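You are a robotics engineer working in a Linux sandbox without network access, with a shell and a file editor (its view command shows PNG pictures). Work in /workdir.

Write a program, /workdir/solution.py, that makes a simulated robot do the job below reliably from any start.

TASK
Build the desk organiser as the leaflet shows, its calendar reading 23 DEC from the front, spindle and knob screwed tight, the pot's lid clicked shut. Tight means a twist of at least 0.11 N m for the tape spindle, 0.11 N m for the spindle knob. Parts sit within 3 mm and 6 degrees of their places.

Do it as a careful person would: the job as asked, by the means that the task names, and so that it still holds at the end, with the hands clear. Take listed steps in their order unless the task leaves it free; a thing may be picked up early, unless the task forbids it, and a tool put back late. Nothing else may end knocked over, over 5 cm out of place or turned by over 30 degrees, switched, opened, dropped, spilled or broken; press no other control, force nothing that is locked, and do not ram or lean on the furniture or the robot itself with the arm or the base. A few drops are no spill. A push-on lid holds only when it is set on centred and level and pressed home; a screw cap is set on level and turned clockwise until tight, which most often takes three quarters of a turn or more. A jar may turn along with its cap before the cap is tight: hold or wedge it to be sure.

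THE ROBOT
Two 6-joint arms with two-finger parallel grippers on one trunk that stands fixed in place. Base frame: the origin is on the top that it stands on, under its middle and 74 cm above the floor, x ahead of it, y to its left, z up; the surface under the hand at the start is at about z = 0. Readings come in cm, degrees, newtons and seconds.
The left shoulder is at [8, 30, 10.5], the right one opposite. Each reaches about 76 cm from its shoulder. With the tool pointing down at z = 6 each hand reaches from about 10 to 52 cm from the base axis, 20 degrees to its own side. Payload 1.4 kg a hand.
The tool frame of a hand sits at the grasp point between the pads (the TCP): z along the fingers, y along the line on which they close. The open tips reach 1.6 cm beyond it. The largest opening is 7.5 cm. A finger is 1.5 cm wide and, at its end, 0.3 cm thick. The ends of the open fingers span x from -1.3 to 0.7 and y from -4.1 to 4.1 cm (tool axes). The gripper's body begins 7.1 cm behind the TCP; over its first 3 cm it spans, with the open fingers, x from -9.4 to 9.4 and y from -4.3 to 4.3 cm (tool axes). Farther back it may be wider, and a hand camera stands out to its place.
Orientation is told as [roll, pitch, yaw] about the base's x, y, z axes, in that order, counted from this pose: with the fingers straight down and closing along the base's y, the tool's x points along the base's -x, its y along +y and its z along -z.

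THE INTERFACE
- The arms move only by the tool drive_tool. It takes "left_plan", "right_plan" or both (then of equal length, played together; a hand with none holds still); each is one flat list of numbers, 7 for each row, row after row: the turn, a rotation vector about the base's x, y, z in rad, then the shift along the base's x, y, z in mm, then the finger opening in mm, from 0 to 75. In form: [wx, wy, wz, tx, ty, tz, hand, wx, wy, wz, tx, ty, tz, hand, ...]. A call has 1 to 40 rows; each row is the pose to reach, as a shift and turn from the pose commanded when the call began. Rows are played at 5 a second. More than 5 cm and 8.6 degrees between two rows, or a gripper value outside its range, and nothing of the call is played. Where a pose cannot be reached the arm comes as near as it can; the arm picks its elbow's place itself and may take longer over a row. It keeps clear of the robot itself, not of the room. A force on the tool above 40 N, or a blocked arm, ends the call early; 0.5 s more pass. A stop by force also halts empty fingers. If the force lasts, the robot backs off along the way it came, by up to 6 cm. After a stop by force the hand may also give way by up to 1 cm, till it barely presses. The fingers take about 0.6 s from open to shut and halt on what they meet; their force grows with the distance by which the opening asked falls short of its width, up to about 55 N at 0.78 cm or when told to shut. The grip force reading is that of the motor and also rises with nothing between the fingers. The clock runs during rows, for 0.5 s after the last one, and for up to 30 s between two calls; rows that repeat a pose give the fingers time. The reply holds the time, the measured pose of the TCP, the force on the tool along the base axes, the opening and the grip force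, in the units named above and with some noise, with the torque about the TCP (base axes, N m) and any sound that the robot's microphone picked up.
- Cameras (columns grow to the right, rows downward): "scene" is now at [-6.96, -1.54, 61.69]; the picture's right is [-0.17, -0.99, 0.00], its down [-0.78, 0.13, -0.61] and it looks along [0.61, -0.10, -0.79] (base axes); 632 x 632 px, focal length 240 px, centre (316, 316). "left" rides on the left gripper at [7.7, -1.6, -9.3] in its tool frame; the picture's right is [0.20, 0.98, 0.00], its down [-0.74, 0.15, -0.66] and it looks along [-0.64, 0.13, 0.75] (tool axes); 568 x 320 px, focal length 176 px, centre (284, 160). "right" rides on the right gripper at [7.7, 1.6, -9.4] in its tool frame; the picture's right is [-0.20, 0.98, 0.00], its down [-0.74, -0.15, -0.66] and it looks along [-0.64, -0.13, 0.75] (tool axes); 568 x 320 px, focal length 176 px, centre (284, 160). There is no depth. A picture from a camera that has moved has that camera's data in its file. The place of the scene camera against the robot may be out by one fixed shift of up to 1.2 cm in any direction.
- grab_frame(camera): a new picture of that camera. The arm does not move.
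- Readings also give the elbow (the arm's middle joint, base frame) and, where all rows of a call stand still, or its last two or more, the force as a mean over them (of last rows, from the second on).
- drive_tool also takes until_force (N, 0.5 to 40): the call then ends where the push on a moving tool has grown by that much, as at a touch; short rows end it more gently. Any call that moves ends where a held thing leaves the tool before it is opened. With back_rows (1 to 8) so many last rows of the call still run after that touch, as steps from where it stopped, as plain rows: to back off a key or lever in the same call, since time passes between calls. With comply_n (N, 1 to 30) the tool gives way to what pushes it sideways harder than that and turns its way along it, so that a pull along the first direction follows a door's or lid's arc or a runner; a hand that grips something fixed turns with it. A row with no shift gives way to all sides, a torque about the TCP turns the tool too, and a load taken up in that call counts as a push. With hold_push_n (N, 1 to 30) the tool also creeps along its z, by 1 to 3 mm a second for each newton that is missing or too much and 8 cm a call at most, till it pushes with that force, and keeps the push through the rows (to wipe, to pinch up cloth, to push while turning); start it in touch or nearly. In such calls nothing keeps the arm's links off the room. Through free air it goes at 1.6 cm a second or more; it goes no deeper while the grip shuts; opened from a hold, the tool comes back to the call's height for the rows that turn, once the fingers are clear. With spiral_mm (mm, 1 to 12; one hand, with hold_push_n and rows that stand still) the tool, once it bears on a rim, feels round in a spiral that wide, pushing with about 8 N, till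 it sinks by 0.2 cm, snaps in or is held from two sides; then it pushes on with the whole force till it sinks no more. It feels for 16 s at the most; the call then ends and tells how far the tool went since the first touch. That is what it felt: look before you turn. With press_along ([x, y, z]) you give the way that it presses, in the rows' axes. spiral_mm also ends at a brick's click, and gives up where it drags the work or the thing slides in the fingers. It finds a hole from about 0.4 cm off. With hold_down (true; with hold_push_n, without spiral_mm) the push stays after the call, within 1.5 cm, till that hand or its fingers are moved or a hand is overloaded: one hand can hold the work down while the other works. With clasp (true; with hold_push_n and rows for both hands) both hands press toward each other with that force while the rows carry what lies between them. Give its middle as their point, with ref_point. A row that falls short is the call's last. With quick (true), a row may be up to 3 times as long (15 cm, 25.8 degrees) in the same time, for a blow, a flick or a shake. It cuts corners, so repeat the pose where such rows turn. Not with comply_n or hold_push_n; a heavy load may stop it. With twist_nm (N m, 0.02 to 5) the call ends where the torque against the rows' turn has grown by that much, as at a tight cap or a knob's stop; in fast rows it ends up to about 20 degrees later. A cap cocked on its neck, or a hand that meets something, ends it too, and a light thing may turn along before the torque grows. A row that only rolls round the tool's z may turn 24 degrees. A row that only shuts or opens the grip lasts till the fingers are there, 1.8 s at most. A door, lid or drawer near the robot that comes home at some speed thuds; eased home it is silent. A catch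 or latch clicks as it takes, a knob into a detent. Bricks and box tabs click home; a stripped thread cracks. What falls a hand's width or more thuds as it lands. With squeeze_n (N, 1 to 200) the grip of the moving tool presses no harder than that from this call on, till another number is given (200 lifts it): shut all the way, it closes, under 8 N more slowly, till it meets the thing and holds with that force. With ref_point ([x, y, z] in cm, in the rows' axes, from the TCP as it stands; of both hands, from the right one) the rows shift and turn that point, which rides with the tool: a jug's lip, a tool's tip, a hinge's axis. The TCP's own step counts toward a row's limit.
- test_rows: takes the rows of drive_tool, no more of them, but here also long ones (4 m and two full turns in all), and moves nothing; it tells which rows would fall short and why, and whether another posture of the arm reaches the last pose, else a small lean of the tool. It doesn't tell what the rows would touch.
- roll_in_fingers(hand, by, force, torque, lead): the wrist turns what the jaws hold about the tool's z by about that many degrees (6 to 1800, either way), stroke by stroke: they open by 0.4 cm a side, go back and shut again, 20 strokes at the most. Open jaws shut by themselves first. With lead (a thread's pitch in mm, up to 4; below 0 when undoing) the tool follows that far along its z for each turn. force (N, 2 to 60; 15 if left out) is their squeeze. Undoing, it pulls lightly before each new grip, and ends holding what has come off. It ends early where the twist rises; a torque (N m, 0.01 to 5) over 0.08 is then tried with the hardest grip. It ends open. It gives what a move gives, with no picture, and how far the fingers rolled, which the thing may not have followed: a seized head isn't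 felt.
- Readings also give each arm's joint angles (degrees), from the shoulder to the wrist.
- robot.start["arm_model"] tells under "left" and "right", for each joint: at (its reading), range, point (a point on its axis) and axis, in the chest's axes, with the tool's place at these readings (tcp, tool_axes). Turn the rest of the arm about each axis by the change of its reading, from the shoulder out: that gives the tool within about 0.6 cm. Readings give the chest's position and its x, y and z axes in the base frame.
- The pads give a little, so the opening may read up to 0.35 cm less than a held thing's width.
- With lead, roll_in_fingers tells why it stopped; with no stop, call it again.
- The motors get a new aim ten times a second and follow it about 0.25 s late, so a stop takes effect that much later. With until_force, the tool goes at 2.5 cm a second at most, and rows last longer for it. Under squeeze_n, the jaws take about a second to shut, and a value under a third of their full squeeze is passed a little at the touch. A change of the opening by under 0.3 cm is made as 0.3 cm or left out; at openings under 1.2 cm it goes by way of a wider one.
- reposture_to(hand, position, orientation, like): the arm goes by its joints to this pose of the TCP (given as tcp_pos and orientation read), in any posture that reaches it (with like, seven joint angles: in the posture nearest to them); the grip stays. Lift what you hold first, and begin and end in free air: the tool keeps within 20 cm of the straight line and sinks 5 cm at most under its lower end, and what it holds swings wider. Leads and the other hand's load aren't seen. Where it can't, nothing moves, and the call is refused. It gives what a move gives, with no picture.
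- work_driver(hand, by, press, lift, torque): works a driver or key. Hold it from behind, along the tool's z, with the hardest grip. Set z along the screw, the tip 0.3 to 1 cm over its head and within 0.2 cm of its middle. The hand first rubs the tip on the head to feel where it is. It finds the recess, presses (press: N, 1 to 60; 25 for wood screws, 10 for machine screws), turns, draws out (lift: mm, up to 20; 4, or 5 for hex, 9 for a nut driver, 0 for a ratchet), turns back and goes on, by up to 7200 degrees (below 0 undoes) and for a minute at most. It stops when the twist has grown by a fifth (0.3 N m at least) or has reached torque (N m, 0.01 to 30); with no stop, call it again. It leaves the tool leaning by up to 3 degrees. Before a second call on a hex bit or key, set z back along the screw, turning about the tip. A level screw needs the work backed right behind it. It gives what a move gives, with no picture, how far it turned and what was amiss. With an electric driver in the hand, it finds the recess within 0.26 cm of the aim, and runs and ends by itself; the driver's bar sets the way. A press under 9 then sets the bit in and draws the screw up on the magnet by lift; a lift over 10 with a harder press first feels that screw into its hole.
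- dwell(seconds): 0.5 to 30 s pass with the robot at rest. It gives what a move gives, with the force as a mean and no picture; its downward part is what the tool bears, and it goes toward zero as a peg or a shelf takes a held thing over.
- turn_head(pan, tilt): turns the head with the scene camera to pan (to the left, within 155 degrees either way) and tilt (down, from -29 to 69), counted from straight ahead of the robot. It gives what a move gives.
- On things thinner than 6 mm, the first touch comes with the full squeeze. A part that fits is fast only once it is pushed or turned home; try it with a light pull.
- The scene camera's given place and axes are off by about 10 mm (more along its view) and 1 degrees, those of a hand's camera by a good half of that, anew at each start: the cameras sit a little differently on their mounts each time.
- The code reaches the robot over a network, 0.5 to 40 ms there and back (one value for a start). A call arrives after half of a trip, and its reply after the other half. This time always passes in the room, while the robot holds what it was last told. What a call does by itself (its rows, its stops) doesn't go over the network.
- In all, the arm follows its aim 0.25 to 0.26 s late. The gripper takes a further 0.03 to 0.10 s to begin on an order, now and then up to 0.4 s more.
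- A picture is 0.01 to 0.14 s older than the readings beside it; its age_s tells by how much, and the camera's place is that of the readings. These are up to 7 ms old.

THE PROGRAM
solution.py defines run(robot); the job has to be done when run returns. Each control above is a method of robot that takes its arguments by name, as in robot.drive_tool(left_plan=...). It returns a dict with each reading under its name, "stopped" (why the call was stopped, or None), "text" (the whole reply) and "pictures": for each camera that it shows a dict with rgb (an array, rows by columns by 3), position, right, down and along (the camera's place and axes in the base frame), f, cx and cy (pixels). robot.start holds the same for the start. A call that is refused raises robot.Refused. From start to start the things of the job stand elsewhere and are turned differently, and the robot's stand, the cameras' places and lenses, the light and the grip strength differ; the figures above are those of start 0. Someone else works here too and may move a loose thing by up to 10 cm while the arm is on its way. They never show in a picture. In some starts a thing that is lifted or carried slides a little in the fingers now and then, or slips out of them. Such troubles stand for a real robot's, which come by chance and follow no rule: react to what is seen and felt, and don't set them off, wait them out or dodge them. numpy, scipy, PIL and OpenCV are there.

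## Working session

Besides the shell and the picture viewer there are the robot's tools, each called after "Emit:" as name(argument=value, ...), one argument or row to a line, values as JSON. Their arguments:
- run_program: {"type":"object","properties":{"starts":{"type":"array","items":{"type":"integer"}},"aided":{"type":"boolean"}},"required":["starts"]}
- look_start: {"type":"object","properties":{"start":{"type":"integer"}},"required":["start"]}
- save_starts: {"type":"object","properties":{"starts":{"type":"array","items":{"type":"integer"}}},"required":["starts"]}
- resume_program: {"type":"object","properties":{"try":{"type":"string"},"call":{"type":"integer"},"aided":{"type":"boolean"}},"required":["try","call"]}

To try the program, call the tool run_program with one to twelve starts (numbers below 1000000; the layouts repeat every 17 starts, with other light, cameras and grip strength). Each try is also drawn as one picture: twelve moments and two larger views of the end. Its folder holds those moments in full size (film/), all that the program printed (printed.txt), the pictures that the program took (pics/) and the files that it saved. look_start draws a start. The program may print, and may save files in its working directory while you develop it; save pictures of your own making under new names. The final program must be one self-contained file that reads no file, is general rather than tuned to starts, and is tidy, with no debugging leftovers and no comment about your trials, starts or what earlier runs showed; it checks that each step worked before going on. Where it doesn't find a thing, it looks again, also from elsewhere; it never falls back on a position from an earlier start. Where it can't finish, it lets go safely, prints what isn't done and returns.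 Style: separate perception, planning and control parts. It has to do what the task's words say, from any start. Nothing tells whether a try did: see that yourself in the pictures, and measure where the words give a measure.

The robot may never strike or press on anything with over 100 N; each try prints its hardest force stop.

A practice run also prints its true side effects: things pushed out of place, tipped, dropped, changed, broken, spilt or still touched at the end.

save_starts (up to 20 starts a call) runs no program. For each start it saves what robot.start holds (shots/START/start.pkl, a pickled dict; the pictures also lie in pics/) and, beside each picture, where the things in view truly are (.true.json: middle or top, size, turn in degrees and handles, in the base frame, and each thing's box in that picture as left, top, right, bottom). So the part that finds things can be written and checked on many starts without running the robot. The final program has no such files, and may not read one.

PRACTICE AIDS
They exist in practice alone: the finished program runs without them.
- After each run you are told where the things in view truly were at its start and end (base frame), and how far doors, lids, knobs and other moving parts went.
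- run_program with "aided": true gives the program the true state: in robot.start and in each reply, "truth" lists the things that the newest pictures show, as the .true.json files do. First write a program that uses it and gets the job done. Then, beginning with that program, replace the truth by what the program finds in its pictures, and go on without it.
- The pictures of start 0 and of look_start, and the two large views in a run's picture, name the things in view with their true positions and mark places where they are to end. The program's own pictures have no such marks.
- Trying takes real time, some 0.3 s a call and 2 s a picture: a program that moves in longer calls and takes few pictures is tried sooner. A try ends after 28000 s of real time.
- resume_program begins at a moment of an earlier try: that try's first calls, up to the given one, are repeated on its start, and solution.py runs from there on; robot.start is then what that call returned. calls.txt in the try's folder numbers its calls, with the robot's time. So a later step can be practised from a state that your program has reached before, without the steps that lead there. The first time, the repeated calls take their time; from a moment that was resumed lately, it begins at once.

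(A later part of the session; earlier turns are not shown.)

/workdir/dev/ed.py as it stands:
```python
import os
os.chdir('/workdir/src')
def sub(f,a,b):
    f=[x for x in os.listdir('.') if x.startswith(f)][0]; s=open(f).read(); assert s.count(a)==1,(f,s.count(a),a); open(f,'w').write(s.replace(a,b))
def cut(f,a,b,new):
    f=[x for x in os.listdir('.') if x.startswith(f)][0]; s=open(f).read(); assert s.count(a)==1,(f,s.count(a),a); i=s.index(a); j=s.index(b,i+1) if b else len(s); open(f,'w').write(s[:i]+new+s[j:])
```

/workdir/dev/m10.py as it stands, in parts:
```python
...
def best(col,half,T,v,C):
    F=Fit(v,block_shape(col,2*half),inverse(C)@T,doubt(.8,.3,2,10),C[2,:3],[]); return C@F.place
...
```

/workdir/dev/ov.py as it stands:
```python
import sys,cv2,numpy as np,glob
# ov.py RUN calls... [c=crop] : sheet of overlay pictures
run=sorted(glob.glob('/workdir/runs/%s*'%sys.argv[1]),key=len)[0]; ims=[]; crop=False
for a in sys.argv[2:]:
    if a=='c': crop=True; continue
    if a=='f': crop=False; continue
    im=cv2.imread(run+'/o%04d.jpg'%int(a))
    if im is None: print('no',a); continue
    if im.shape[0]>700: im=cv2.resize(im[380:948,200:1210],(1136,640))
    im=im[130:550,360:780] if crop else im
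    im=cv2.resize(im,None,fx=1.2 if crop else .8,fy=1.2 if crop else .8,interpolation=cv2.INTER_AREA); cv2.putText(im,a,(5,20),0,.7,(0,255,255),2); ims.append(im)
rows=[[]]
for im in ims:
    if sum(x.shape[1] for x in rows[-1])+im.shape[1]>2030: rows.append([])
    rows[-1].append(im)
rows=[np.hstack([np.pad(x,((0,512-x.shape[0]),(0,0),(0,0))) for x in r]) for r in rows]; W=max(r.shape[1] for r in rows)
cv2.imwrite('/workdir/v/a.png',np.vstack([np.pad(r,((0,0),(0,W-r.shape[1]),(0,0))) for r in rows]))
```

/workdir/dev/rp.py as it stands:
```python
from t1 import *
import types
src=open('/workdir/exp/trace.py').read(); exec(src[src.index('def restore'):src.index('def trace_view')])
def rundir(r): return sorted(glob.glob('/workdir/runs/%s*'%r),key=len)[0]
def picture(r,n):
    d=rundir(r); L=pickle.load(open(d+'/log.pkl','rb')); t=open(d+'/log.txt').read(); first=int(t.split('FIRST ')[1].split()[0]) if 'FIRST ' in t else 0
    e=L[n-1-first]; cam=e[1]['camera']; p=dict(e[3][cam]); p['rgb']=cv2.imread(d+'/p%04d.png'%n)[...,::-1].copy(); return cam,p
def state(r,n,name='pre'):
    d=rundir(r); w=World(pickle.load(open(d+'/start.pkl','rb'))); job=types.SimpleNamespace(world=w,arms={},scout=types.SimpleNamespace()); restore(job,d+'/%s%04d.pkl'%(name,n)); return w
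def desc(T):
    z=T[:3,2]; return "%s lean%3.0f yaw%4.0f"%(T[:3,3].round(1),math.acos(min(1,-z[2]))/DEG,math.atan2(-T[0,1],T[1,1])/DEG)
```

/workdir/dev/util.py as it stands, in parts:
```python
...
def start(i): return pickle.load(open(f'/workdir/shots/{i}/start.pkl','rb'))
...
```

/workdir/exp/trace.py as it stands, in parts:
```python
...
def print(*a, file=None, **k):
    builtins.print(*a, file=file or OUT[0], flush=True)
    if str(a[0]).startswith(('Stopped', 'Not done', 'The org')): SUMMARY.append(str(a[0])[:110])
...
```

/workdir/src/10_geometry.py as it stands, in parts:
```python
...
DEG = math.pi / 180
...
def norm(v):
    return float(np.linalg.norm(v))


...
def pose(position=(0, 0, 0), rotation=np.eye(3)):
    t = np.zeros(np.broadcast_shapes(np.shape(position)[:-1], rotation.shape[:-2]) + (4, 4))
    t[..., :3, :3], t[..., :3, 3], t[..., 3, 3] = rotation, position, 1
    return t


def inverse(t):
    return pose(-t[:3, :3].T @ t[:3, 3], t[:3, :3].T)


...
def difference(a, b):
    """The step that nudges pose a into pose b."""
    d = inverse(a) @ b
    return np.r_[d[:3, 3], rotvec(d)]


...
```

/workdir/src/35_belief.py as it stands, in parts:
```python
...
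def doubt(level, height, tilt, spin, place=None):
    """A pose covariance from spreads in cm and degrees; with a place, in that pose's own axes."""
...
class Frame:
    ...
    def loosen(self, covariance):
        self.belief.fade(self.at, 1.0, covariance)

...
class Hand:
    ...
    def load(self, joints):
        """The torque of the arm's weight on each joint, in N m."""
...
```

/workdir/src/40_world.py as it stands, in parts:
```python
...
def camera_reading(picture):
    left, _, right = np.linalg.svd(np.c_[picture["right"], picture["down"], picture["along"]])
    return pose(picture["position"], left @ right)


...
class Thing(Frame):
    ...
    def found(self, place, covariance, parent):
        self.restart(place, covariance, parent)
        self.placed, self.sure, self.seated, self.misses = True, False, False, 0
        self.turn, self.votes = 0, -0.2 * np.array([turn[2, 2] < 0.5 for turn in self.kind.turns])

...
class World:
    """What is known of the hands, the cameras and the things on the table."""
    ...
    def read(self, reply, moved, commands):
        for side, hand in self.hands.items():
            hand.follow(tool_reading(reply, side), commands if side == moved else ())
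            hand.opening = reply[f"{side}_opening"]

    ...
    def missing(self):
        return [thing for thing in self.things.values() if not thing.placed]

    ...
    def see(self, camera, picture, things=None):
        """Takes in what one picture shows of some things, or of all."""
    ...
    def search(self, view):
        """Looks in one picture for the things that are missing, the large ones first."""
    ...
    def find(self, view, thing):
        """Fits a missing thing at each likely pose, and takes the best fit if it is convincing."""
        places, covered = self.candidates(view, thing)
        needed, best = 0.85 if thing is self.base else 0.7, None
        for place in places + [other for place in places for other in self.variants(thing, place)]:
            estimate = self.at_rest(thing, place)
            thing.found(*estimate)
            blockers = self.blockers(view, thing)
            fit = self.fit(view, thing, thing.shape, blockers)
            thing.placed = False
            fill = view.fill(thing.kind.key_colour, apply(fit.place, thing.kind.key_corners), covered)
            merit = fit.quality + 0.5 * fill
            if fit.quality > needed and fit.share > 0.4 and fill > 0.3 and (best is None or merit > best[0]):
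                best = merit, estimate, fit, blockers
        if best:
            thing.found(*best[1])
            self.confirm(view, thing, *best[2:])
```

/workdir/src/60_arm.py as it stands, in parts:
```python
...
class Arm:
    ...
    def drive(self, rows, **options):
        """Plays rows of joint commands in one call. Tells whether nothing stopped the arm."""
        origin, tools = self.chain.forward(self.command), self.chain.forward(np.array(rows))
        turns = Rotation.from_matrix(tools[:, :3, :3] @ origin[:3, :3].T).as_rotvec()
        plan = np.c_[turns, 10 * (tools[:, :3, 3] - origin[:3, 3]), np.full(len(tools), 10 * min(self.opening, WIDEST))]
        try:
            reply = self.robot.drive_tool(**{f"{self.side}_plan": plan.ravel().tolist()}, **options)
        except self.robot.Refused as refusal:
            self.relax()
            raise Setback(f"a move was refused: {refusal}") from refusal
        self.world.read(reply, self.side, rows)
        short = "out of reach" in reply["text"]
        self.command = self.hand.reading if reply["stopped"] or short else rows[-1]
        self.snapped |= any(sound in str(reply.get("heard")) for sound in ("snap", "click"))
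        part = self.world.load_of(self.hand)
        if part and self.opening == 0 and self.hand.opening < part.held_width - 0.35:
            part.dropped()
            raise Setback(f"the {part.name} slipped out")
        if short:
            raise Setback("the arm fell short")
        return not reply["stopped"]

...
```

View /workdir/v/a.png

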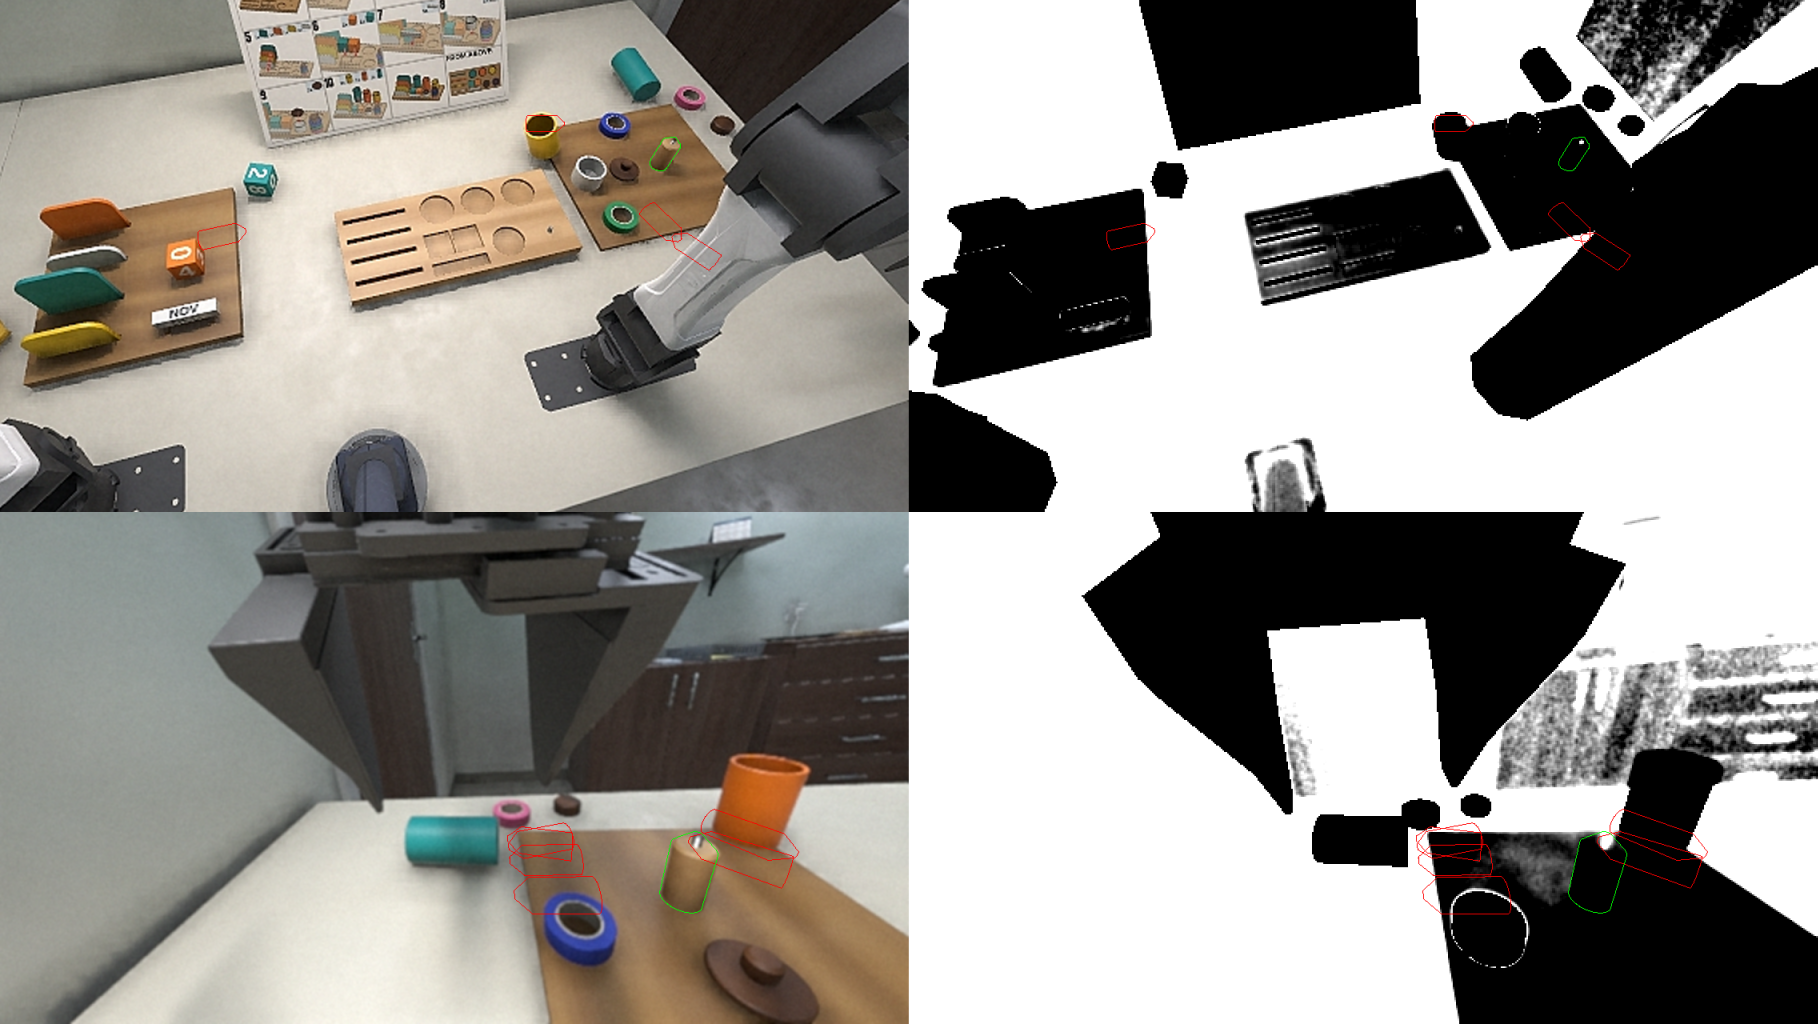

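```bash
cd /workdir/dev; export OMP_NUM_THREADS=1; grep -h "MOVE.*\(month bar\| pot \)" ../runs/0[12]*/log.txt | sed 's/MOVE call [0-9]* cpu [0-9]* //' | awk '{print}' | cut -c1-48 | sort | uniq | awk 'NR%1==0' | head -70 | column -c 200; python3 - <<'E'
import json,glob
for d in sorted(glob.glob('/workdir/shots/*'),key=lambda x:int(x.split('/')[-1]))[:20]:
    T={}
    for f in glob.glob(d+'/pics/*.true.json'):
        J=json.load(open(f))
        for x in (J if isinstance(J,list) else J['things']): T[x['name']+str([round(c) for c in x['centre'][:2]])]=x
    print(d.split('/')[-1],[(k,round(x['centre'][2],1)) for k,x in T.items() if 'bar' in k or 'pot[' in k or 'spindle[' in k])
E
```

```text
0 [('month bar[23, 20]', 3.1), ('clip pot[32, -39]', 2.4)]
1 [('month bar[24, 19]', 3.1), ('clip pot[32, -39]', 2.4)]
2 [('month bar[22, 20]', 3.1), ('clip pot[32, -39]', 2.4)]
3 [('month bar[24, 19]', 3.1), ('clip pot[31, -39]', 2.4)]
4 [('month bar[22, 19]', 3.1), ('clip pot[32, -39]', 2.4)]
5 [('month bar[22, 19]', 3.1), ('clip pot[28, -39]', 2.4)]
6 [('month bar[23, 19]', 3.1), ('clip pot[32, -39]', 2.4), ('tape spindle[32, -52]', 3.8)]
7 [('month bar[18, 19]', 3.1), ('clip pot[25, -39]', 2.4), ('tape spindle[25, -51]', 3.8)]
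8 [('month bar[22, 20]', 3.1), ('clip pot[32, -39]', 2.4)]
9 [('month bar[24, 19]', 3.1), ('clip pot[32, -39]', 2.4)]
10 [('month bar[22, 19]', 3.1), ('clip pot[32, -39]', 2.4)]
11 [('month bar[24, 20]', 3.1), ('clip pot[32, -39]', 2.4)]
12 [('month bar[23, 20]', 3.1), ('clip pot[32, -39]', 2.4)]
13 [('month bar[22, 19]', 3.1), ('clip pot[32, -39]', 2.4)]
14 [('month bar[24, 19]', 3.1), ('clip pot[32, -39]', 2.4)]
15 [('month bar[23, 19]', 3.1), ('clip pot[31, -38]', 2.4)]
16 [('month bar[24, 19]', 3.1), ('clip pot[31, -39]', 2.4)]bash: column: command not found
```

```bash
cd /workdir/dev; export OMP_NUM_THREADS=1; cat > mv.py <<'E'
from rp import *
# moves of loose things that the program did not make itself
for d in sorted(glob.glob('../runs/020_*'))+sorted(glob.glob('../runs/016_*'))+sorted(glob.glob('../runs/014_*')):
    run=os.path.basename(d); last={}; out=[]; F=sorted(glob.glob(d+'/snap*.pkl'))
    if not F: continue
    for f in F:
        n=int(f[-8:-4])
        try: w=state(run,n,'snap')
        except Exception: break
        log=open(d+'/log.txt').read()
        for t in w.things.values():
            if t.origin is not None or not t.known or t.holder or not (t.sure or t.fixture): continue
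            p=t.pose[:3,3]
            if t.name in last and norm(p-last[t.name])>1.3: out.append('%s %s>%s'%(t.name,last[t.name].round(1),p.round(1)))
            last[t.name]=p
    print(run,out)
E
python3 mv.py 2>&1 | sed 's/  */ /g'
```

```text
020_start34 ['blue roll [ 29.1 -65.7 0.7]>[ 22.6 -67.8 0.8]']
020_start37 []
020_start38 []
020_start39 []
020_start40 []
020_start43 ['pink roll [ 40.1 -51.9 1.5]>[ 38.9 -44.2 1.5]']
020_start44 ['base [ 28. -17.9 0. ]>[ 29.3 -17.5 0. ]']
020_start48 []
020_start52 []
020_start54 []
020_start58 ['teal divider [21.6 32.4 5.1]>[23.3 32.3 5.2]', 'white divider [27.1 32. 3. ]>[28.3 31.4 2.8]', 'orange divider [33.6 31.4 4.1]>[34.3 32.2 3.4]', 'rack [24.5 25.9 -0. ]>[25.8 25.1 0. ]']
020_start69 []
016_start19 ['leaflet [ 51.8 -15.7 0. ]>[ 51.9 -14.3 0.1]']
016_start23 []
016_start24 []
016_start25 ['base [ 27.4 -17.8 -0. ]>[ 26.1 -18.7 0. ]']
016_start27 []
016_start28 []
016_start29 ['pink roll [ 22.1 -63.1 1.2]>[ 16.7 -63.3 0.7]']
016_start30 ['teal cup [ 40. -45.8 5.3]>[ 33. -48.3 5.3]']
016_start31 []
016_start32 ['leaflet [ 49.7 -12.8 0. ]>[ 49.8 -11.4 0.1]']
016_start33 []
016_start35 []
014_start17 []
014_start18 []
014_start20 []
014_start21 []
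014_start22 []
014_start26 []
```

```bash
cd /workdir; sed -n '1,30p;249,262p;320,345p' runs/020_start58/log.txt | grep -v settle | cut -c1-210; python3 dev/ov.py 020_start58 f 7 254 256 314
```

```text
  look 7 scene spindle:missing, pink roll:missing, green roll:missing, blue roll:missing, knob:missing, teal divider?, orange divider?, yellow divider?, white divider?, teal cube?:illegible, orange cube?:illegi
  view spindle [ 20.  -51.    2.5] right
  look 9 right blue roll:missing, teal divider?, orange divider?, yellow divider?, white divider?, teal cube?:illegible, orange cube?:illegible, month bar?:illegible, pot?:illegible, lid?, orange cup?:illegible
  view lid [ 24.26 -44.69   2.06] right
  look 11 right teal divider?, orange divider?, yellow divider?, white divider?, teal cube?:illegible, orange cube?:illegible, month bar?:illegible, pot?:illegible, orange cup?:illegible
  view pot [ 23.83 -38.05   2.91] right
  look 13 right blue roll:missing, teal divider?, orange divider?, yellow divider?, white divider?, teal cube?:illegible, orange cube?:illegible, month bar?:illegible, pot?:illegible
  view pot [ 23.84 -38.04   2.91] right
  look 15 right blue roll:missing, teal divider?, orange divider?, yellow divider?, white divider?, teal cube?:illegible, orange cube?:illegible, month bar?:illegible
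  view blue roll [ 17.  -39.    2.5] right
  look 17 right blue roll:missing, teal divider?, orange divider?, yellow divider?, white divider?, teal cube?:illegible, orange cube?:illegible, month bar?:illegible
  view blue roll [ 17.  -27.    2.5] right
  look 19 right blue roll:missing, teal divider?, orange divider?, yellow divider?, white divider?, teal cube?:illegible, orange cube?:illegible, month bar?:illegible
  view blue roll [ 32.  -48.    2.5] right
  look 21 right blue roll:missing, teal divider?, orange divider?, yellow divider?, white divider?, teal cube?:illegible, orange cube?:illegible, month bar?:illegible
  look 23 scene blue roll:missing, teal divider?, orange divider?, yellow divider?, white divider?, teal cube?:illegible, orange cube?:illegible, month bar?
  view blue roll [ 11.  -36.    2.5] None
  view blue roll [ 23.  -42.    2.5] right
  look 25 right blue roll:missing, teal divider?, yellow divider?, white divider?, teal cube:illegible, orange cube:illegible, month bar?
  view blue roll [ 17.  -45.    2.5] right
  look 27 right blue roll:missing, teal divider?, yellow divider?, white divider?, teal cube:illegible, orange cube:illegible, month bar?
  look 29 scene blue roll:missing, teal divider?, yellow divider?, white divider?, teal cube:illegible, orange cube:illegible, month bar?
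  view blue roll [ 32.  -42.    2.5] right
  look 31 right blue roll:missing, teal divider?, yellow divider?, white divider?, teal cube:illegible, orange cube:illegible, month bar?
  view blue roll [  8.  -30.    2.5] None
  view blue roll [ 11.  -42.    2.5] right
  look 33 right teal divider?, yellow divider?, white divider?, teal cube:illegible, orange cube:illegible, month bar?
  view month bar [16.75 19.26  3.12] right
  look 35 right yellow divider?, white divider?
  view yellow divider [16.06 32.23  3.65] left
MOVE call 251 cpu 30 teal divider left [21.6 32.3  8.9] lean15 yaw91 -> [30.7 -5.8  9.3] lean15 yaw-96 seat
  look 254 left 
  pick teal divider seen True [0.15 1.67 0.04] [-1.59  2.71 -0.94]
  SETBACK something has moved
MOVE call 254 cpu 30 teal divider left [23.4 32.1  8.9] lean12 yaw-90 -> [30.7 -5.8  9.3] lean15 yaw-96 seat
  look 256 left 
  pick teal divider seen True [ 0.01 -0.14  0.06] [ 0.04 -2.22 -0.11]
  SETBACK something has moved
MOVE call 256 cpu 31 teal divider left [23.2 32.3  9. ] lean15 yaw-90 -> [30.7 -5.8  9.3] lean15 yaw-96 seat
  look 258 left 
  pick teal divider seen True [ 0.02 -0.01  0.01] [-0.18 -0.91 -0.1 ]
  gripped 0.5 0.6
  look 312 left 
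  released True [0.   0.02 0.01] 0.36
MOVE call 312 cpu 35 orange divider left [34.2 32.1  6.5] lean7 yaw91 -> [27.6 -5.6  7.8] lean8 yaw-96 seat
  look 314 left 
  pick orange divider seen True [-0.02 -0.07  0.06] [0.29 0.13 0.13]
  SETBACK something has moved
MOVE call 314 cpu 35 orange divider left [34.1 32.1  6.6] lean7 yaw91 -> [27.6 -5.6  7.8] lean8 yaw-96 seat
  look 316 left 
  pick orange divider seen True [-0.    0.    0.02] [0.15 0.06 0.07]
  gripped 0.5 0.6
  grasped None
  merits [0.   0.43]
  look 321 scene 
  scene True True [ 0.06 -0.03  0.57 -0.19 -0.3   0.15] [-0.06 -0.05  4.33]
  look 322 left 
  held True True [ 0.17 -0.03  0.39 -0.03 -0.78  0.39] [0.11 0.07 4.21]
  SETBACK the orange divider has slid in the fingers
MOVE call 322 cpu 36 orange divider left [27.7 -5.6 11.5] lean14 yaw-96 -> [27.6 -5.8  7.3] lean8 yaw-96 seat
  merits [0.   0.43]
  look 324 scene 
  scene True True [ 0.16 -0.03  0.45 -0.11 -0.5   0.42] [ 0.01 -0.08  3.65]
  look 325 left 
  held True True [ 0.17 -0.04  0.41 -0.01 -0.68  0.53] [0.21 0.08 3.63]
  lead [-1.  0.  0.]
```

View /workdir/v/a.png

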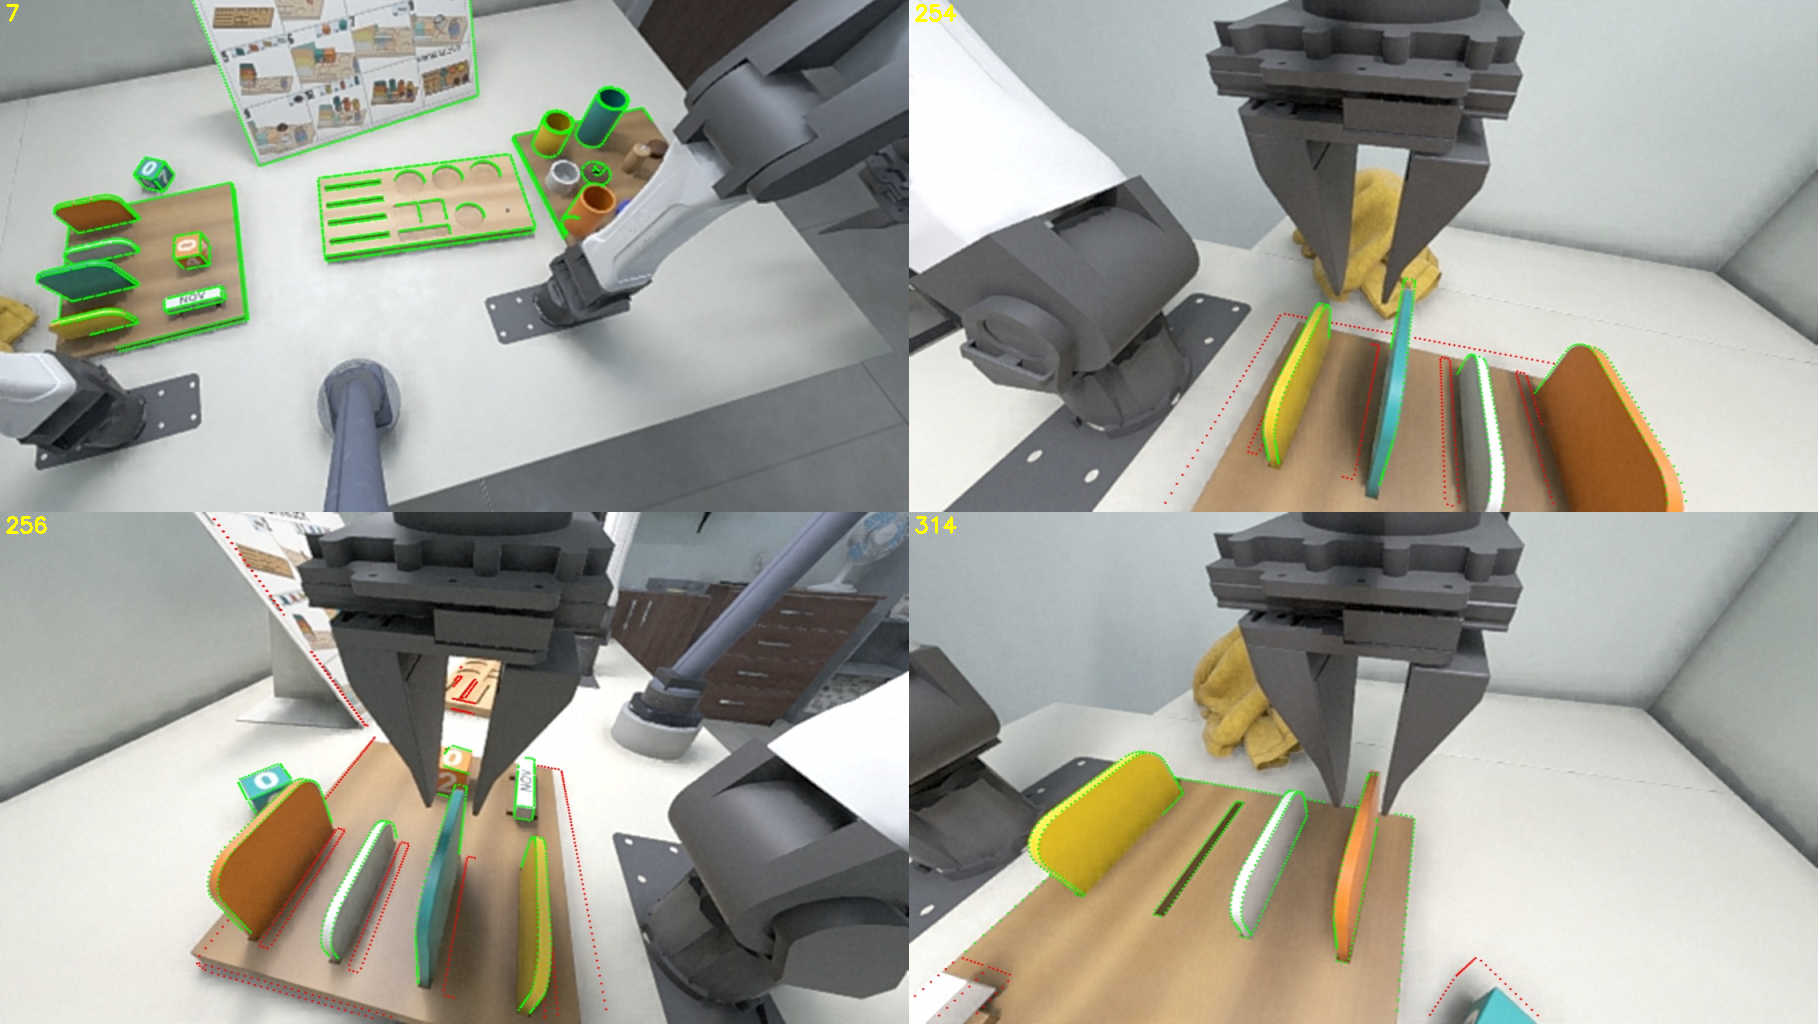

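```bash
cd /workdir; ls runs/020_start58 | grep -v "^[op][0-9]\|^pre\|^snap"; grep "look.*scene" runs/020_start58/log.txt | awk '{printf "%s ",$2}'; python3 - <<'E'
import cv2,numpy as np
a,b=[cv2.imread('/workdir/runs/020_start58/p%04d.png'%n)[280:460,100:330] for n in (7,321)]
cv2.imwrite('/workdir/v/a.png',cv2.resize(np.hstack([a,b,cv2.absdiff(a,b)]),None,fx=2.5,fy=2.5,interpolation=cv2.INTER_CUBIC))
E
cd dev; cat > d11.py <<'E'
from rp import *
run=sys.argv[1]
for n in map(int,sys.argv[2:]):
    w=state(run,n); cam,p=picture(run,n); w.see(cam,p); h=w.hands['left']; s=np.sqrt(np.diag(w.belief.covariance))
    print(n,cam,'rack',w.things['rack'].pose[:3,3].round(2),s[w.things['rack'].at][:2].round(2),'seen',[t.name for t in w.things.values() if t.seen==w.looks and t.fixture],'off',(h.errors[:6]/DEG).round(1),'foot',h.errors[18:21].round(2),(h.errors[21:]/DEG).round(2),'cam',difference(w.mounts['left'],w.cameras['left'].local)[:3].round(2))
E
OMP_NUM_THREADS=1 python3 d11.py 020_start58 3 7 23 25 33 35 38 254 256 258 263 264 312 314 316 339
```

```text
calls.txt
film
film.png
log.pkl
log.txt
pics
printed.txt
solution.py
start.pkl
7 23 29 44 263 266 276 280 291 295 308 321 324 327 336 3 left rack [0. 0. 0.] [0. 0.] seen [] off [-0.  0.  0. -0. -0.  0.] foot [ 0.  0. -0.] [ 0.  0. -0.] cam [ 0.09  0.36 -0.49]
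7 scene rack [0. 0. 0.] [0. 0.] seen [] off [-0.  0.  0. -0. -0.  0.] foot [ 0.  0. -0.] [ 0.  0. -0.] cam [ 0.09  0.36 -0.49]
23 scene rack [24.63 25.89 -0.  ] [0.26 0.17] seen ['base', 'tray', 'rack', 'leaflet'] off [-0.  0.  0. -0. -0.  0.] foot [ 0.  0. -0.] [ 0.  0. -0.] cam [ 0.09  0.36 -0.49]
25 right rack [24.62 25.9  -0.  ] [0.26 0.16] seen ['base', 'tray', 'rack', 'leaflet'] off [-0.  0.  0. -0. -0.  0.] foot [ 0.  0. -0.] [ 0.  0. -0.] cam [ 0.09  0.36 -0.49]
33 right rack [24.63 25.91 -0.  ] [0.24 0.15] seen ['base', 'tray', 'leaflet'] off [-0.  0.  0. -0. -0.  0.] foot [ 0.  0. -0.] [ 0.  0. -0.] cam [ 0.09  0.36 -0.49]
35 right rack [24.6  25.92  0.  ] [0.23 0.14] seen ['rack'] off [-0.  0.  0. -0. -0.  0.] foot [ 0.  0. -0.] [ 0.  0. -0.] cam [ 0.09  0.36 -0.49]
38 left rack [24.56 25.91  0.  ] [0.22 0.14] seen ['rack', 'leaflet'] off [ 0.   0.4  0.2 -0.3  0.2  0.1] foot [ 0.31  0.23 -0.04] [-0.15  0.21  0.  ] cam [ 0.09  0.37 -0.49]
254 left rack [24.56 25.94 -0.  ] [0.19 0.13] seen [] off [ 0.8 -0.2  0.7 -0.   0.8  0.8] foot [0.34 0.45 0.15] [ 0.07 -0.    0.07] cam [ 0.07  0.36 -0.48]
256 left rack [24.53 25.92 -0.  ] [0.19 0.13] seen [] off [-0.4 -0.4  1.3  0.1  0.4 -0.8] foot [0.32 0.7  0.39] [ 0.27 -0.09 -0.04] cam [ 0.11  0.36 -0.49]
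258 left rack [24.52 25.9  -0.  ] [0.17 0.12] seen ['base'] off [-0.5 -0.6  1.4  0.2  0.4 -0.8] foot [0.41 0.7  0.45] [-0.02  0.   -0.04] cam [ 0.12  0.34 -0.5 ]
263 scene rack [24.54 25.91 -0.  ] [0.17 0.12] seen ['base', 'tray', 'rack', 'leaflet'] off [-0.9  0.   1.1 -0.2  0.3 -1. ] foot [0.02 0.67 0.4 ] [-0.12  0.18 -0.08] cam [ 0.09  0.34 -0.5 ]
264 left rack [24.55 25.91 -0.  ] [0.17 0.12] seen ['base', 'tray', 'leaflet'] off [-1.2  0.5  1.2 -0.5 -0.2 -1.6] foot [-0.05  0.46  0.37] [-0.39 -0.46 -0.11] cam [ 0.04  0.33 -0.5 ]
312 left rack [24.54 25.89 -0.  ] [0.17 0.12] seen ['base', 'leaflet'] off [-1.1  0.7  1.2 -0.6  0.4 -1.6] foot [-0.11  0.7   0.14] [ 0.13 -1.19 -0.1 ] cam [-0.02  0.32 -0.51]
314 left rack [25.79 25.11  0.01] [0.19 0.15] seen ['rack'] off [-1.   0.7  1.3 -0.6  0.4 -1.6] foot [-0.19  0.7   0.16] [ 0.28 -1.23 -0.09] cam [ 0.01  0.32 -0.51]
316 left rack [25.82 25.09  0.01] [0.19 0.14] seen ['rack'] off [-0.9  0.7  1.3 -0.7  0.4 -1.6] foot [-0.2   0.71  0.16] [ 0.35 -1.25 -0.08] cam [ 0.02  0.32 -0.51]
339 left rack [25.84 25.11 -0.01] [0.19 0.14] seen ['base', 'leaflet'] off [-0.8  0.9  1.3 -0.9  0.5 -1.6] foot [-0.3   0.68  0.19] [ 0.39 -1.22 -0.08] cam [ 0.02  0.32 -0.52]
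```

View /workdir/v/a.png

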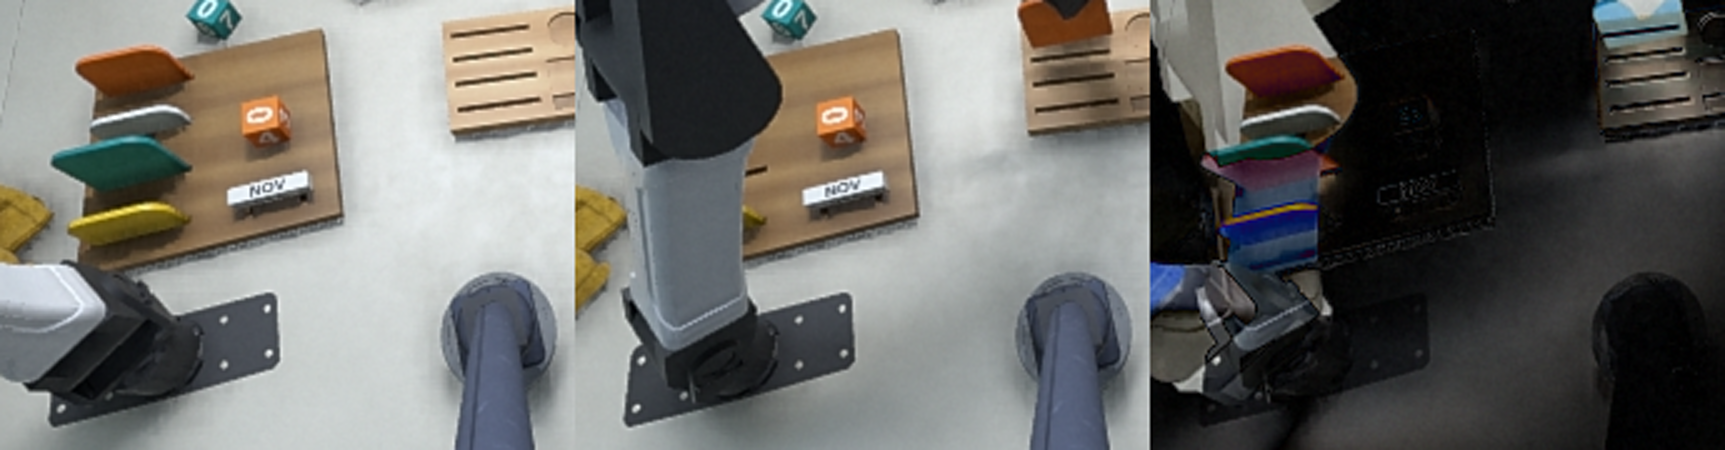

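```bash
cd /workdir; grep -l "MOVE.*\(month bar\| pot \|white div\).*spot" runs/*/log.txt | xargs grep -n "MOVE.*\(month bar\| pot \|white div\)" | cut -c1-170 | head; cat dev/bs2.py; cat dev/fk.py | head -20
```

```text
runs/014_start17/log.txt:359:MOVE call 342 cpu 35 white divider left [35.1 30.4  4.4] lean0 yaw84 -> [22.5 -9.6  4.8] lean0 yaw-92 seat
runs/014_start17/log.txt:443:MOVE call 419 cpu 44 month bar left [23.  19.1  4.6] lean15 yaw-96 -> [ 21.6 -18.9   3.8] lean15 yaw-92 seat
runs/014_start17/log.txt:492:MOVE call 466 cpu 48 month bar left [ 21.6 -18.7   6.7] lean16 yaw-92 -> [30.6  4.4  2.3] lean15 yaw-45 spot
runs/014_start17/log.txt:497:MOVE call 472 cpu 50 month bar right [31.   4.   2.3] lean1 yaw135 -> [ 21.5 -19.3   3.8] lean0 yaw88 seat
runs/014_start17/log.txt:518:MOVE call 490 cpu 52 pot right [ 29.7 -41.    3.9] lean6 yaw-130 -> [ 23.1 -26.7   4.2] lean0 yaw68 seat
runs/016_start19/log.txt:318:MOVE call 288 cpu 33 white divider left [35.3 31.   4.4] lean0 yaw86 -> [25.8 -6.9  4.8] lean0 yaw-92 seat
runs/016_start19/log.txt:410:MOVE call 364 cpu 44 month bar left [23.7 18.8  4.3] lean0 yaw-94 -> [28.  7.  2.] lean0 yaw-135 spot
runs/016_start19/log.txt:422:MOVE call 377 cpu 46 month bar right [27.6  6.7  2.4] lean7 yaw45 -> [ 24.9 -16.8   3.8] lean7 yaw88 seat
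runs/016_start19/log.txt:448:MOVE call 399 cpu 48 pot right [ 33.2 -40.2   3.5] lean0 yaw-50 -> [ 26.5 -24.    4.2] lean0 yaw68 seat
runs/016_start33/log.txt:287:MOVE call 257 cpu 26 white divider left [34.2 31.7  4.4] lean0 yaw-89 -> [27.2 -5.5  4.8] lean0 yaw-94 seat
from rp import *
# the whole first search in each run's first scene picture, compared with the run's own later estimate
for d in sorted(glob.glob('/workdir/runs/01[3-6]_start*')):
    run=d.split('/')[-1]
    try: w=state(run,7); cam,p=picture(run,7)
    except Exception as e: continue
    if cam!='scene': continue
    t0=time.time(); v=w.see(cam,p); w.search(v); w.search(v); dt=time.time()-t0
    S=sorted(glob.glob(d+'/snap*.pkl'))
    if not S: continue
    r=state(run,int(S[0][-8:-4]),'snap'); out=[]
    for n,t in w.things.items():
        if not t.known: out.append(n+':missing')
        elif r.things[n].known:
            e=norm((t.pose-r.things[n].pose)[:3,3])
            if e>2.5 and n!='leaflet': out.append('%s:%.0f'%(n,e))
    print(run,'%.0fs'%dt,'base yaw diff %.0f'%(wrap(yaw_of(w.base.pose)-yaw_of(r.base.pose))/DEG),out,flush=True)
from rp import *
import os
# fk.py RUN part calls : replay the search for a part
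run,name=sys.argv[1:3]; tiles=[]
for n in map(int,sys.argv[3:]):
    w=state(run,n); cam,p=picture(run,n); t=w.things[name]; ref=state(run,int(os.environ.get('REF',n))).things[name].pose; t.lose(); v=w.see(cam,p)
    places,cov=w.candidates(v,t); bl=w.blockers(v,t); out=[]
    for pl in places+[o for q in places for o in w.variants(t,q)]:
        t.restart(*w.at_rest(t,pl)); F=w.fit(v,t,t.shape,bl); P=w.cameras[cam].pose@F.place
        out.append('(%.1f,%.1f,%.1f t%.0f)q%.2f f%.2f'%(*P[:3,3],angle_between(P[:3,2],Z)/DEG,F.quality,v.fill(t.kind.key_colour,apply(F.place,t.kind.key_corners),cov)))
    print(n,cam,' '.join(out))
    x,y=v.project(apply(inverse(w.cameras[cam].pose),ref[:3,3]))
    a=cv2.getRectSubPix(p['rgb'],(50,50),(float(x),float(y))); m=cv2.getRectSubPix((255*v.match(t.kind.key_colour)).astype('u1'),(50,50),(float(x),float(y)))
    a=cv2.resize(np.vstack([a,np.dstack([m]*3)]),None,fx=4,fy=4,interpolation=cv2.INTER_CUBIC); cv2.putText(a,str(n),(2,14),0,.5,(255,0,0),1); tiles.append(a)
cv2.imwrite('/workdir/v/a.png',np.hstack(tiles)[...,::-1])
```

Emit:
save_starts(
  starts=[34,37,38,39,40,43,44,48,52,54,58,69],
)

```text
shots/34: start.pkl, pics/000_scene.true.json, pics/000_right.true.json, pics/000_left.true.json
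shots/37: start.pkl, pics/000_scene.true.json, pics/000_right.true.json, pics/000_left.true.json
shots/38: start.pkl, pics/000_scene.true.json, pics/000_right.true.json, pics/000_left.true.json
shots/39: start.pkl, pics/000_scene.true.json, pics/000_right.true.json, pics/000_left.true.json
shots/40: start.pkl, pics/000_scene.true.json, pics/000_right.true.json, pics/000_left.true.json
shots/43: start.pkl, pics/000_scene.true.json, pics/000_right.true.json, pics/000_left.true.json
shots/44: start.pkl, pics/000_scene.true.json, pics/000_right.true.json, pics/000_left.true.json
shots/48: start.pkl, pics/000_scene.true.json, pics/000_right.true.json, pics/000_left.true.json
shots/52: start.pkl, pics/000_scene.true.json, pics/000_right.true.json, pics/000_left.true.json
shots/54: start.pkl, pics/000_scene.true.json, pics/000_right.true.json, pics/000_left.true.json
shots/58: start.pkl, pics/000_scene.true.json, pics/000_right.true.json, pics/000_left.true.json
shots/69: start.pkl, pics/000_scene.true.json, pics/000_right.true.json, pics/000_left.true.json
```

```bash
cd /workdir/dev; export OMP_NUM_THREADS=1; cat > rl.py <<'E'
from rp import *
import json
# rl.py : replays the survey and the first looks of the left arm at the dividers
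def replay(run):
    d=rundir(run); w=World(pickle.load(open(d+'/start.pkl','rb'))); L=pickle.load(open(d+'/log.pkl','rb')); txt=open(d+'/log.txt').read()
    M=[(int(l.split()[2]),l) for l in txt.split('\n') if l.startswith('MOVE')]; first=M[0][0]; div=[n for n,l in M if 'divider' in l][0]; out=''; k=0
    J=json.load(open('../shots/%s/pics/000_scene.true.json'%run.split('start')[1])); J=J if isinstance(J,list) else J['things']
    def err(t):
        c=[x for x in J if x['name'].endswith(t.name.split()[-1])]; return min(((t.pose[:3,3]-x['centre'])[:2] for x in c),key=norm).round(1)
    for n,e in enumerate(L,1):
        if e[0]=='drive_tool': w.read(e[2],None,()); continue
        if first<n<=div: continue
        cam,p=picture(run,n); t=w.things['teal divider']; before=inverse(w.hands['left'].pose)@t.pose; own=t.pose
        v=w.see(cam,p)
        if n>=7 and n<=first and w.missing(): w.search(v); w.search(v) if n==7 else 0
        if n==first: out+=' spindle %s'%w.things['spindle'].known+' base%s div%s'%(err(w.base),err(t))
        if n>div:
            out+=' | pick: rel %s own %.1f seen %s div%s'%((inverse(w.hands['left'].pose)@t.pose-before)[:3,3].round(1),norm((t.pose-own)[:3,3]),[x.name[0] for x in w.things.values() if x.seen==w.looks and x.fixture],err(t)); break
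    print(run,out,flush=True)
for r in sys.argv[1:]: replay(r)
E
A="020_start34 020_start37 020_start38 020_start39 020_start40 020_start43"; B="020_start44 020_start48 020_start52 020_start54 020_start58 020_start69"
(python3 rl.py $A > /tmp/a.txt & python3 rl.py $B > /tmp/b.txt; wait); cat /tmp/a.txt /tmp/b.txt
python3 - <<'E'
from ed import *
sub('40','''            thing.found(*best[1])
''','''            thing.found(*best[1])
            if thing.parent is None:
                # The first guess came from this picture too, and must not count as a second measurement.
                thing.loosen(doubt(6, 0, 0, 0, thing.pose))
''')
E
(python3 rl.py $A > /tmp/a.txt & python3 rl.py $B > /tmp/b.txt; wait); echo; cat /tmp/a.txt /tmp/b.txt
```

```text
020_start34  spindle True base[-0.3 -0.5] div[ 0.4 -0.2] | pick: rel [ 0.  -0.1 -0. ] own 0.0 seen [] div[ 0.4 -0.2]
020_start37  spindle True base[-0.6 -0.6] div[-0.8 -0.5] | pick: rel [-0.1 -0.1 -0. ] own 0.0 seen ['r'] div[-0.8 -0.6]
020_start38  spindle True base[-2.1  1. ] div[-2.2  1. ] | pick: rel [-0.1 -0.  -0.1] own 0.0 seen ['r'] div[-2.2  1. ]
020_start39  spindle True base[-0.3 -0.1] div[0.5 0.1] | pick: rel [-0.1  0.1 -0.1] own 0.0 seen ['r'] div[0.5 0.1]
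020_start40  spindle True base[-0.3  3.3] div[-1.9  3.3] | pick: rel [ 0.   0.  -0.1] own 0.0 seen ['r'] div[-1.9  3.3]
020_start43  spindle True base[-0.4  0.8] div[-1.   0.8] | pick: rel [-0.  -0.1  0. ] own 0.0 seen ['r'] div[-1.   0.8]
020_start44  spindle True base[0.3 0.8] div[-0.3  0.8] | pick: rel [0.8 0.2 0.1] own 0.0 seen [] div[-0.2  0.8]
020_start48  spindle True base[ 0.4 -1.7] div[ 1.2 -1.5] | pick: rel [-0.9  0.8  0.5] own 0.2 seen [] div[ 1.  -1.5]
020_start52  spindle True base[-2.2 -1.1] div[-1.5 -1. ] | pick: rel [ 0.1  0.  -0. ] own 0.0 seen ['r'] div[-1.5 -1. ]
020_start54  spindle True base[0.4 1.6] div[-0.2  1.6] | pick: rel [-0. -0.  0.] own 0.0 seen ['r'] div[-0.2  1.6]
020_start58  spindle True base[-1.   0.3] div[-2.1  0.3] | pick: rel [ 0.3 -2.1  0.1] own 1.8 seen [] div[-0.3  0.1]
020_start69  spindle True base[ 1.3 -0.9] div[ 1.5 -0.9] | pick: rel [ 0.  -0.1  0.1] own 0.0 seen ['r'] div[ 1.5 -0.9]

020_start34  spindle True base[-0.  -1.3] div[ 0.5 -1. ] | pick: rel [ 0.  -0.1 -0. ] own 0.0 seen [] div[ 0.5 -1. ]
020_start37  spindle True base[-1.3 -0.1] div[-1.1  0.1] | pick: rel [-0. -0. -0.] own 0.0 seen ['r'] div[-1.1  0. ]
020_start38  spindle True base[-1.   0.7] div[-1.1  0.7] | pick: rel [-0.1 -0.  -0. ] own 0.0 seen ['r'] div[-1.2  0.8]
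020_start39  spindle True base[0.2 1.1] div[0.4 1.1] | pick: rel [-0.1 -0.  -0.1] own 0.0 seen ['r'] div[0.4 1.1]
020_start40  spindle True base[-0.   2.2] div[-0.8  2.3] | pick: rel [ 0.  -0.  -0.1] own 0.0 seen ['r'] div[-0.8  2.3]
020_start43  spindle True base[-0.5 -0.6] div[-0.4 -0.5] | pick: rel [-0.  -0.1  0. ] own 0.0 seen ['r'] div[-0.4 -0.5]
020_start44  spindle True base[-0.4  1.2] div[-1.   1.2] | pick: rel [ 1.2 -0.6  0. ] own 0.3 seen [] div[-0.7  1.1]
020_start48  spindle True base[ 0.1 -0.6] div[ 0.9 -0.4] | pick: rel [0.1 0.5 0.1] own 0.3 seen [] div[ 0.6 -0.4]
020_start52  spindle True base[-1.4 -0.7] div[-0.9 -0.6] | pick: rel [ 0.1  0.  -0. ] own 0.0 seen ['r'] div[-0.9 -0.6]
020_start54  spindle True base[0.3 0.3] div[-0.   0.3] | pick: rel [-0.  -0.1  0. ] own 0.0 seen ['r'] div[-0.   0.3]
020_start58  spindle True base[-0.3  1.1] div[-1.8  1.1] | pick: rel [-0.1 -0.3 -0.2] own 0.1 seen ['r'] div[-1.7  1.1]
020_start69  spindle True base[ 1.5 -0.7] div[ 1.7 -0.6] | pick: rel [ 0.  -0.1  0. ] own 0.0 seen ['r'] div[ 1.7 -0.6]
```

```bash
cd /workdir/dev; export OMP_NUM_THREADS=1; cat > rl2.py <<'E'
exec(open('rl.py').read().replace("        if n==first:","        if n<=first and n>=7: s=np.sqrt(np.diag(w.belief.covariance)); print(n,cam,err(w.base),s[w.base.at][:2].round(2),[(h.errors[18:20].round(1),(h.errors[0]/DEG).round(1)) for h in w.hands.values()],difference(camera_reading(L[6][3]['scene']),w.cameras['scene'].pose).round(3))\n        if n==first:"))
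E
python3 rl2.py 020_start40 020_start69 | sed 's/array//g; s/np.float64//g'
```

```text
7 scene [0.2 2.7] [0.71 0.71] [(([0., 0.]), (0.0)), (([0., 0.]), (-0.0))] [ 0.023 -0.091 -0.113  0.015 -0.003 -0.011]
9 right [-0.   2.1] [0.36 0.38] [(([0., 0.]), (0.0)), (([0.9, 1.4]), (1.1))] [ 0.427  0.011 -0.197  0.015 -0.001 -0.008]
11 right [-0.2  2. ] [0.3  0.27] [(([0., 0.]), (0.0)), (([0.7, 1.5]), (1.3))] [ 0.596  0.132 -0.276  0.015 -0.002 -0.008]
14 left [-0.1  2.2] [0.2 0.2] [(([-0.1,  1.2]), (0.5)), (([0.7, 1.7]), (1.2))] [ 0.362  0.108 -0.192  0.015 -0.001 -0.006]
16 left [-0.   2.2] [0.19 0.19] [(([0.1, 1.5]), (0.8)), (([0.7, 1.7]), (1.2))] [ 0.324  0.095 -0.185  0.016 -0.001 -0.005]
18 left [-0.   2.2] [0.19 0.19] [(([0.2, 1.6]), (0.9)), (([0.7, 1.7]), (1.2))] [ 0.339  0.115 -0.187  0.016 -0.001 -0.005]
020_start40  spindle True base[-0.   2.2] div[-0.8  2.3] | pick: rel [ 0.  -0.  -0.1] own 0.0 seen ['r'] div[-0.8  2.3]
7 scene [ 1.3 -0.7] [0.77 0.77] [(([ 0., -0.]), (-0.0)), (([-0.,  0.]), (0.0))] [ 0.006 -0.39  -1.111  0.002  0.011  0.001]
9 right [ 1.6 -0.3] [0.56 0.55] [(([ 0., -0.]), (-0.0)), (([-0.3, -0.3]), (-0.6))] [-0.259 -0.505 -0.988  0.002  0.006 -0.005]
11 right [ 1.8 -0.7] [0.34 0.43] [(([ 0., -0.]), (-0.0)), (([-0.1, -0.3]), (-0.7))] [-0.002 -0.722 -0.798  0.002  0.008 -0.004]
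13 right [ 1.9 -0.7] [0.31 0.4 ] [(([ 0., -0.]), (-0.0)), (([-0.1, -0.5]), (-0.5))] [-0.042 -0.814 -0.708  0.002  0.01  -0.003]
15 right [ 1.8 -0.6] [0.28 0.32] [(([ 0., -0.]), (-0.0)), (([ 0.3, -0.4]), (-0.3))] [-0.111 -0.725 -0.869  0.002  0.009 -0.004]
17 right [ 1.8 -0.7] [0.26 0.3 ] [(([ 0., -0.]), (-0.0)), (([ 0.2, -0.4]), (-0.5))] [ 0.038 -0.708 -0.905  0.002  0.008 -0.006]
20 left [ 1.6 -0.7] [0.24 0.26] [(([ 0.7, -0.2]), (-0.5)), (([ 0.1, -0.4]), (-0.3))] [ 0.097 -0.635 -1.044  0.001  0.006 -0.008]
22 left [ 1.5 -0.7] [0.23 0.25] [(([ 1.3, -0.2]), (-0.2)), (([ 0. , -0.5]), (-0.2))] [ 0.132 -0.59  -1.112  0.001  0.005 -0.01 ]
020_start69  spindle True base[ 1.5 -0.7] div[ 1.7 -0.6] | pick: rel [ 0.  -0.1  0. ] own 0.0 seen ['r'] div[ 1.7 -0.6]
```

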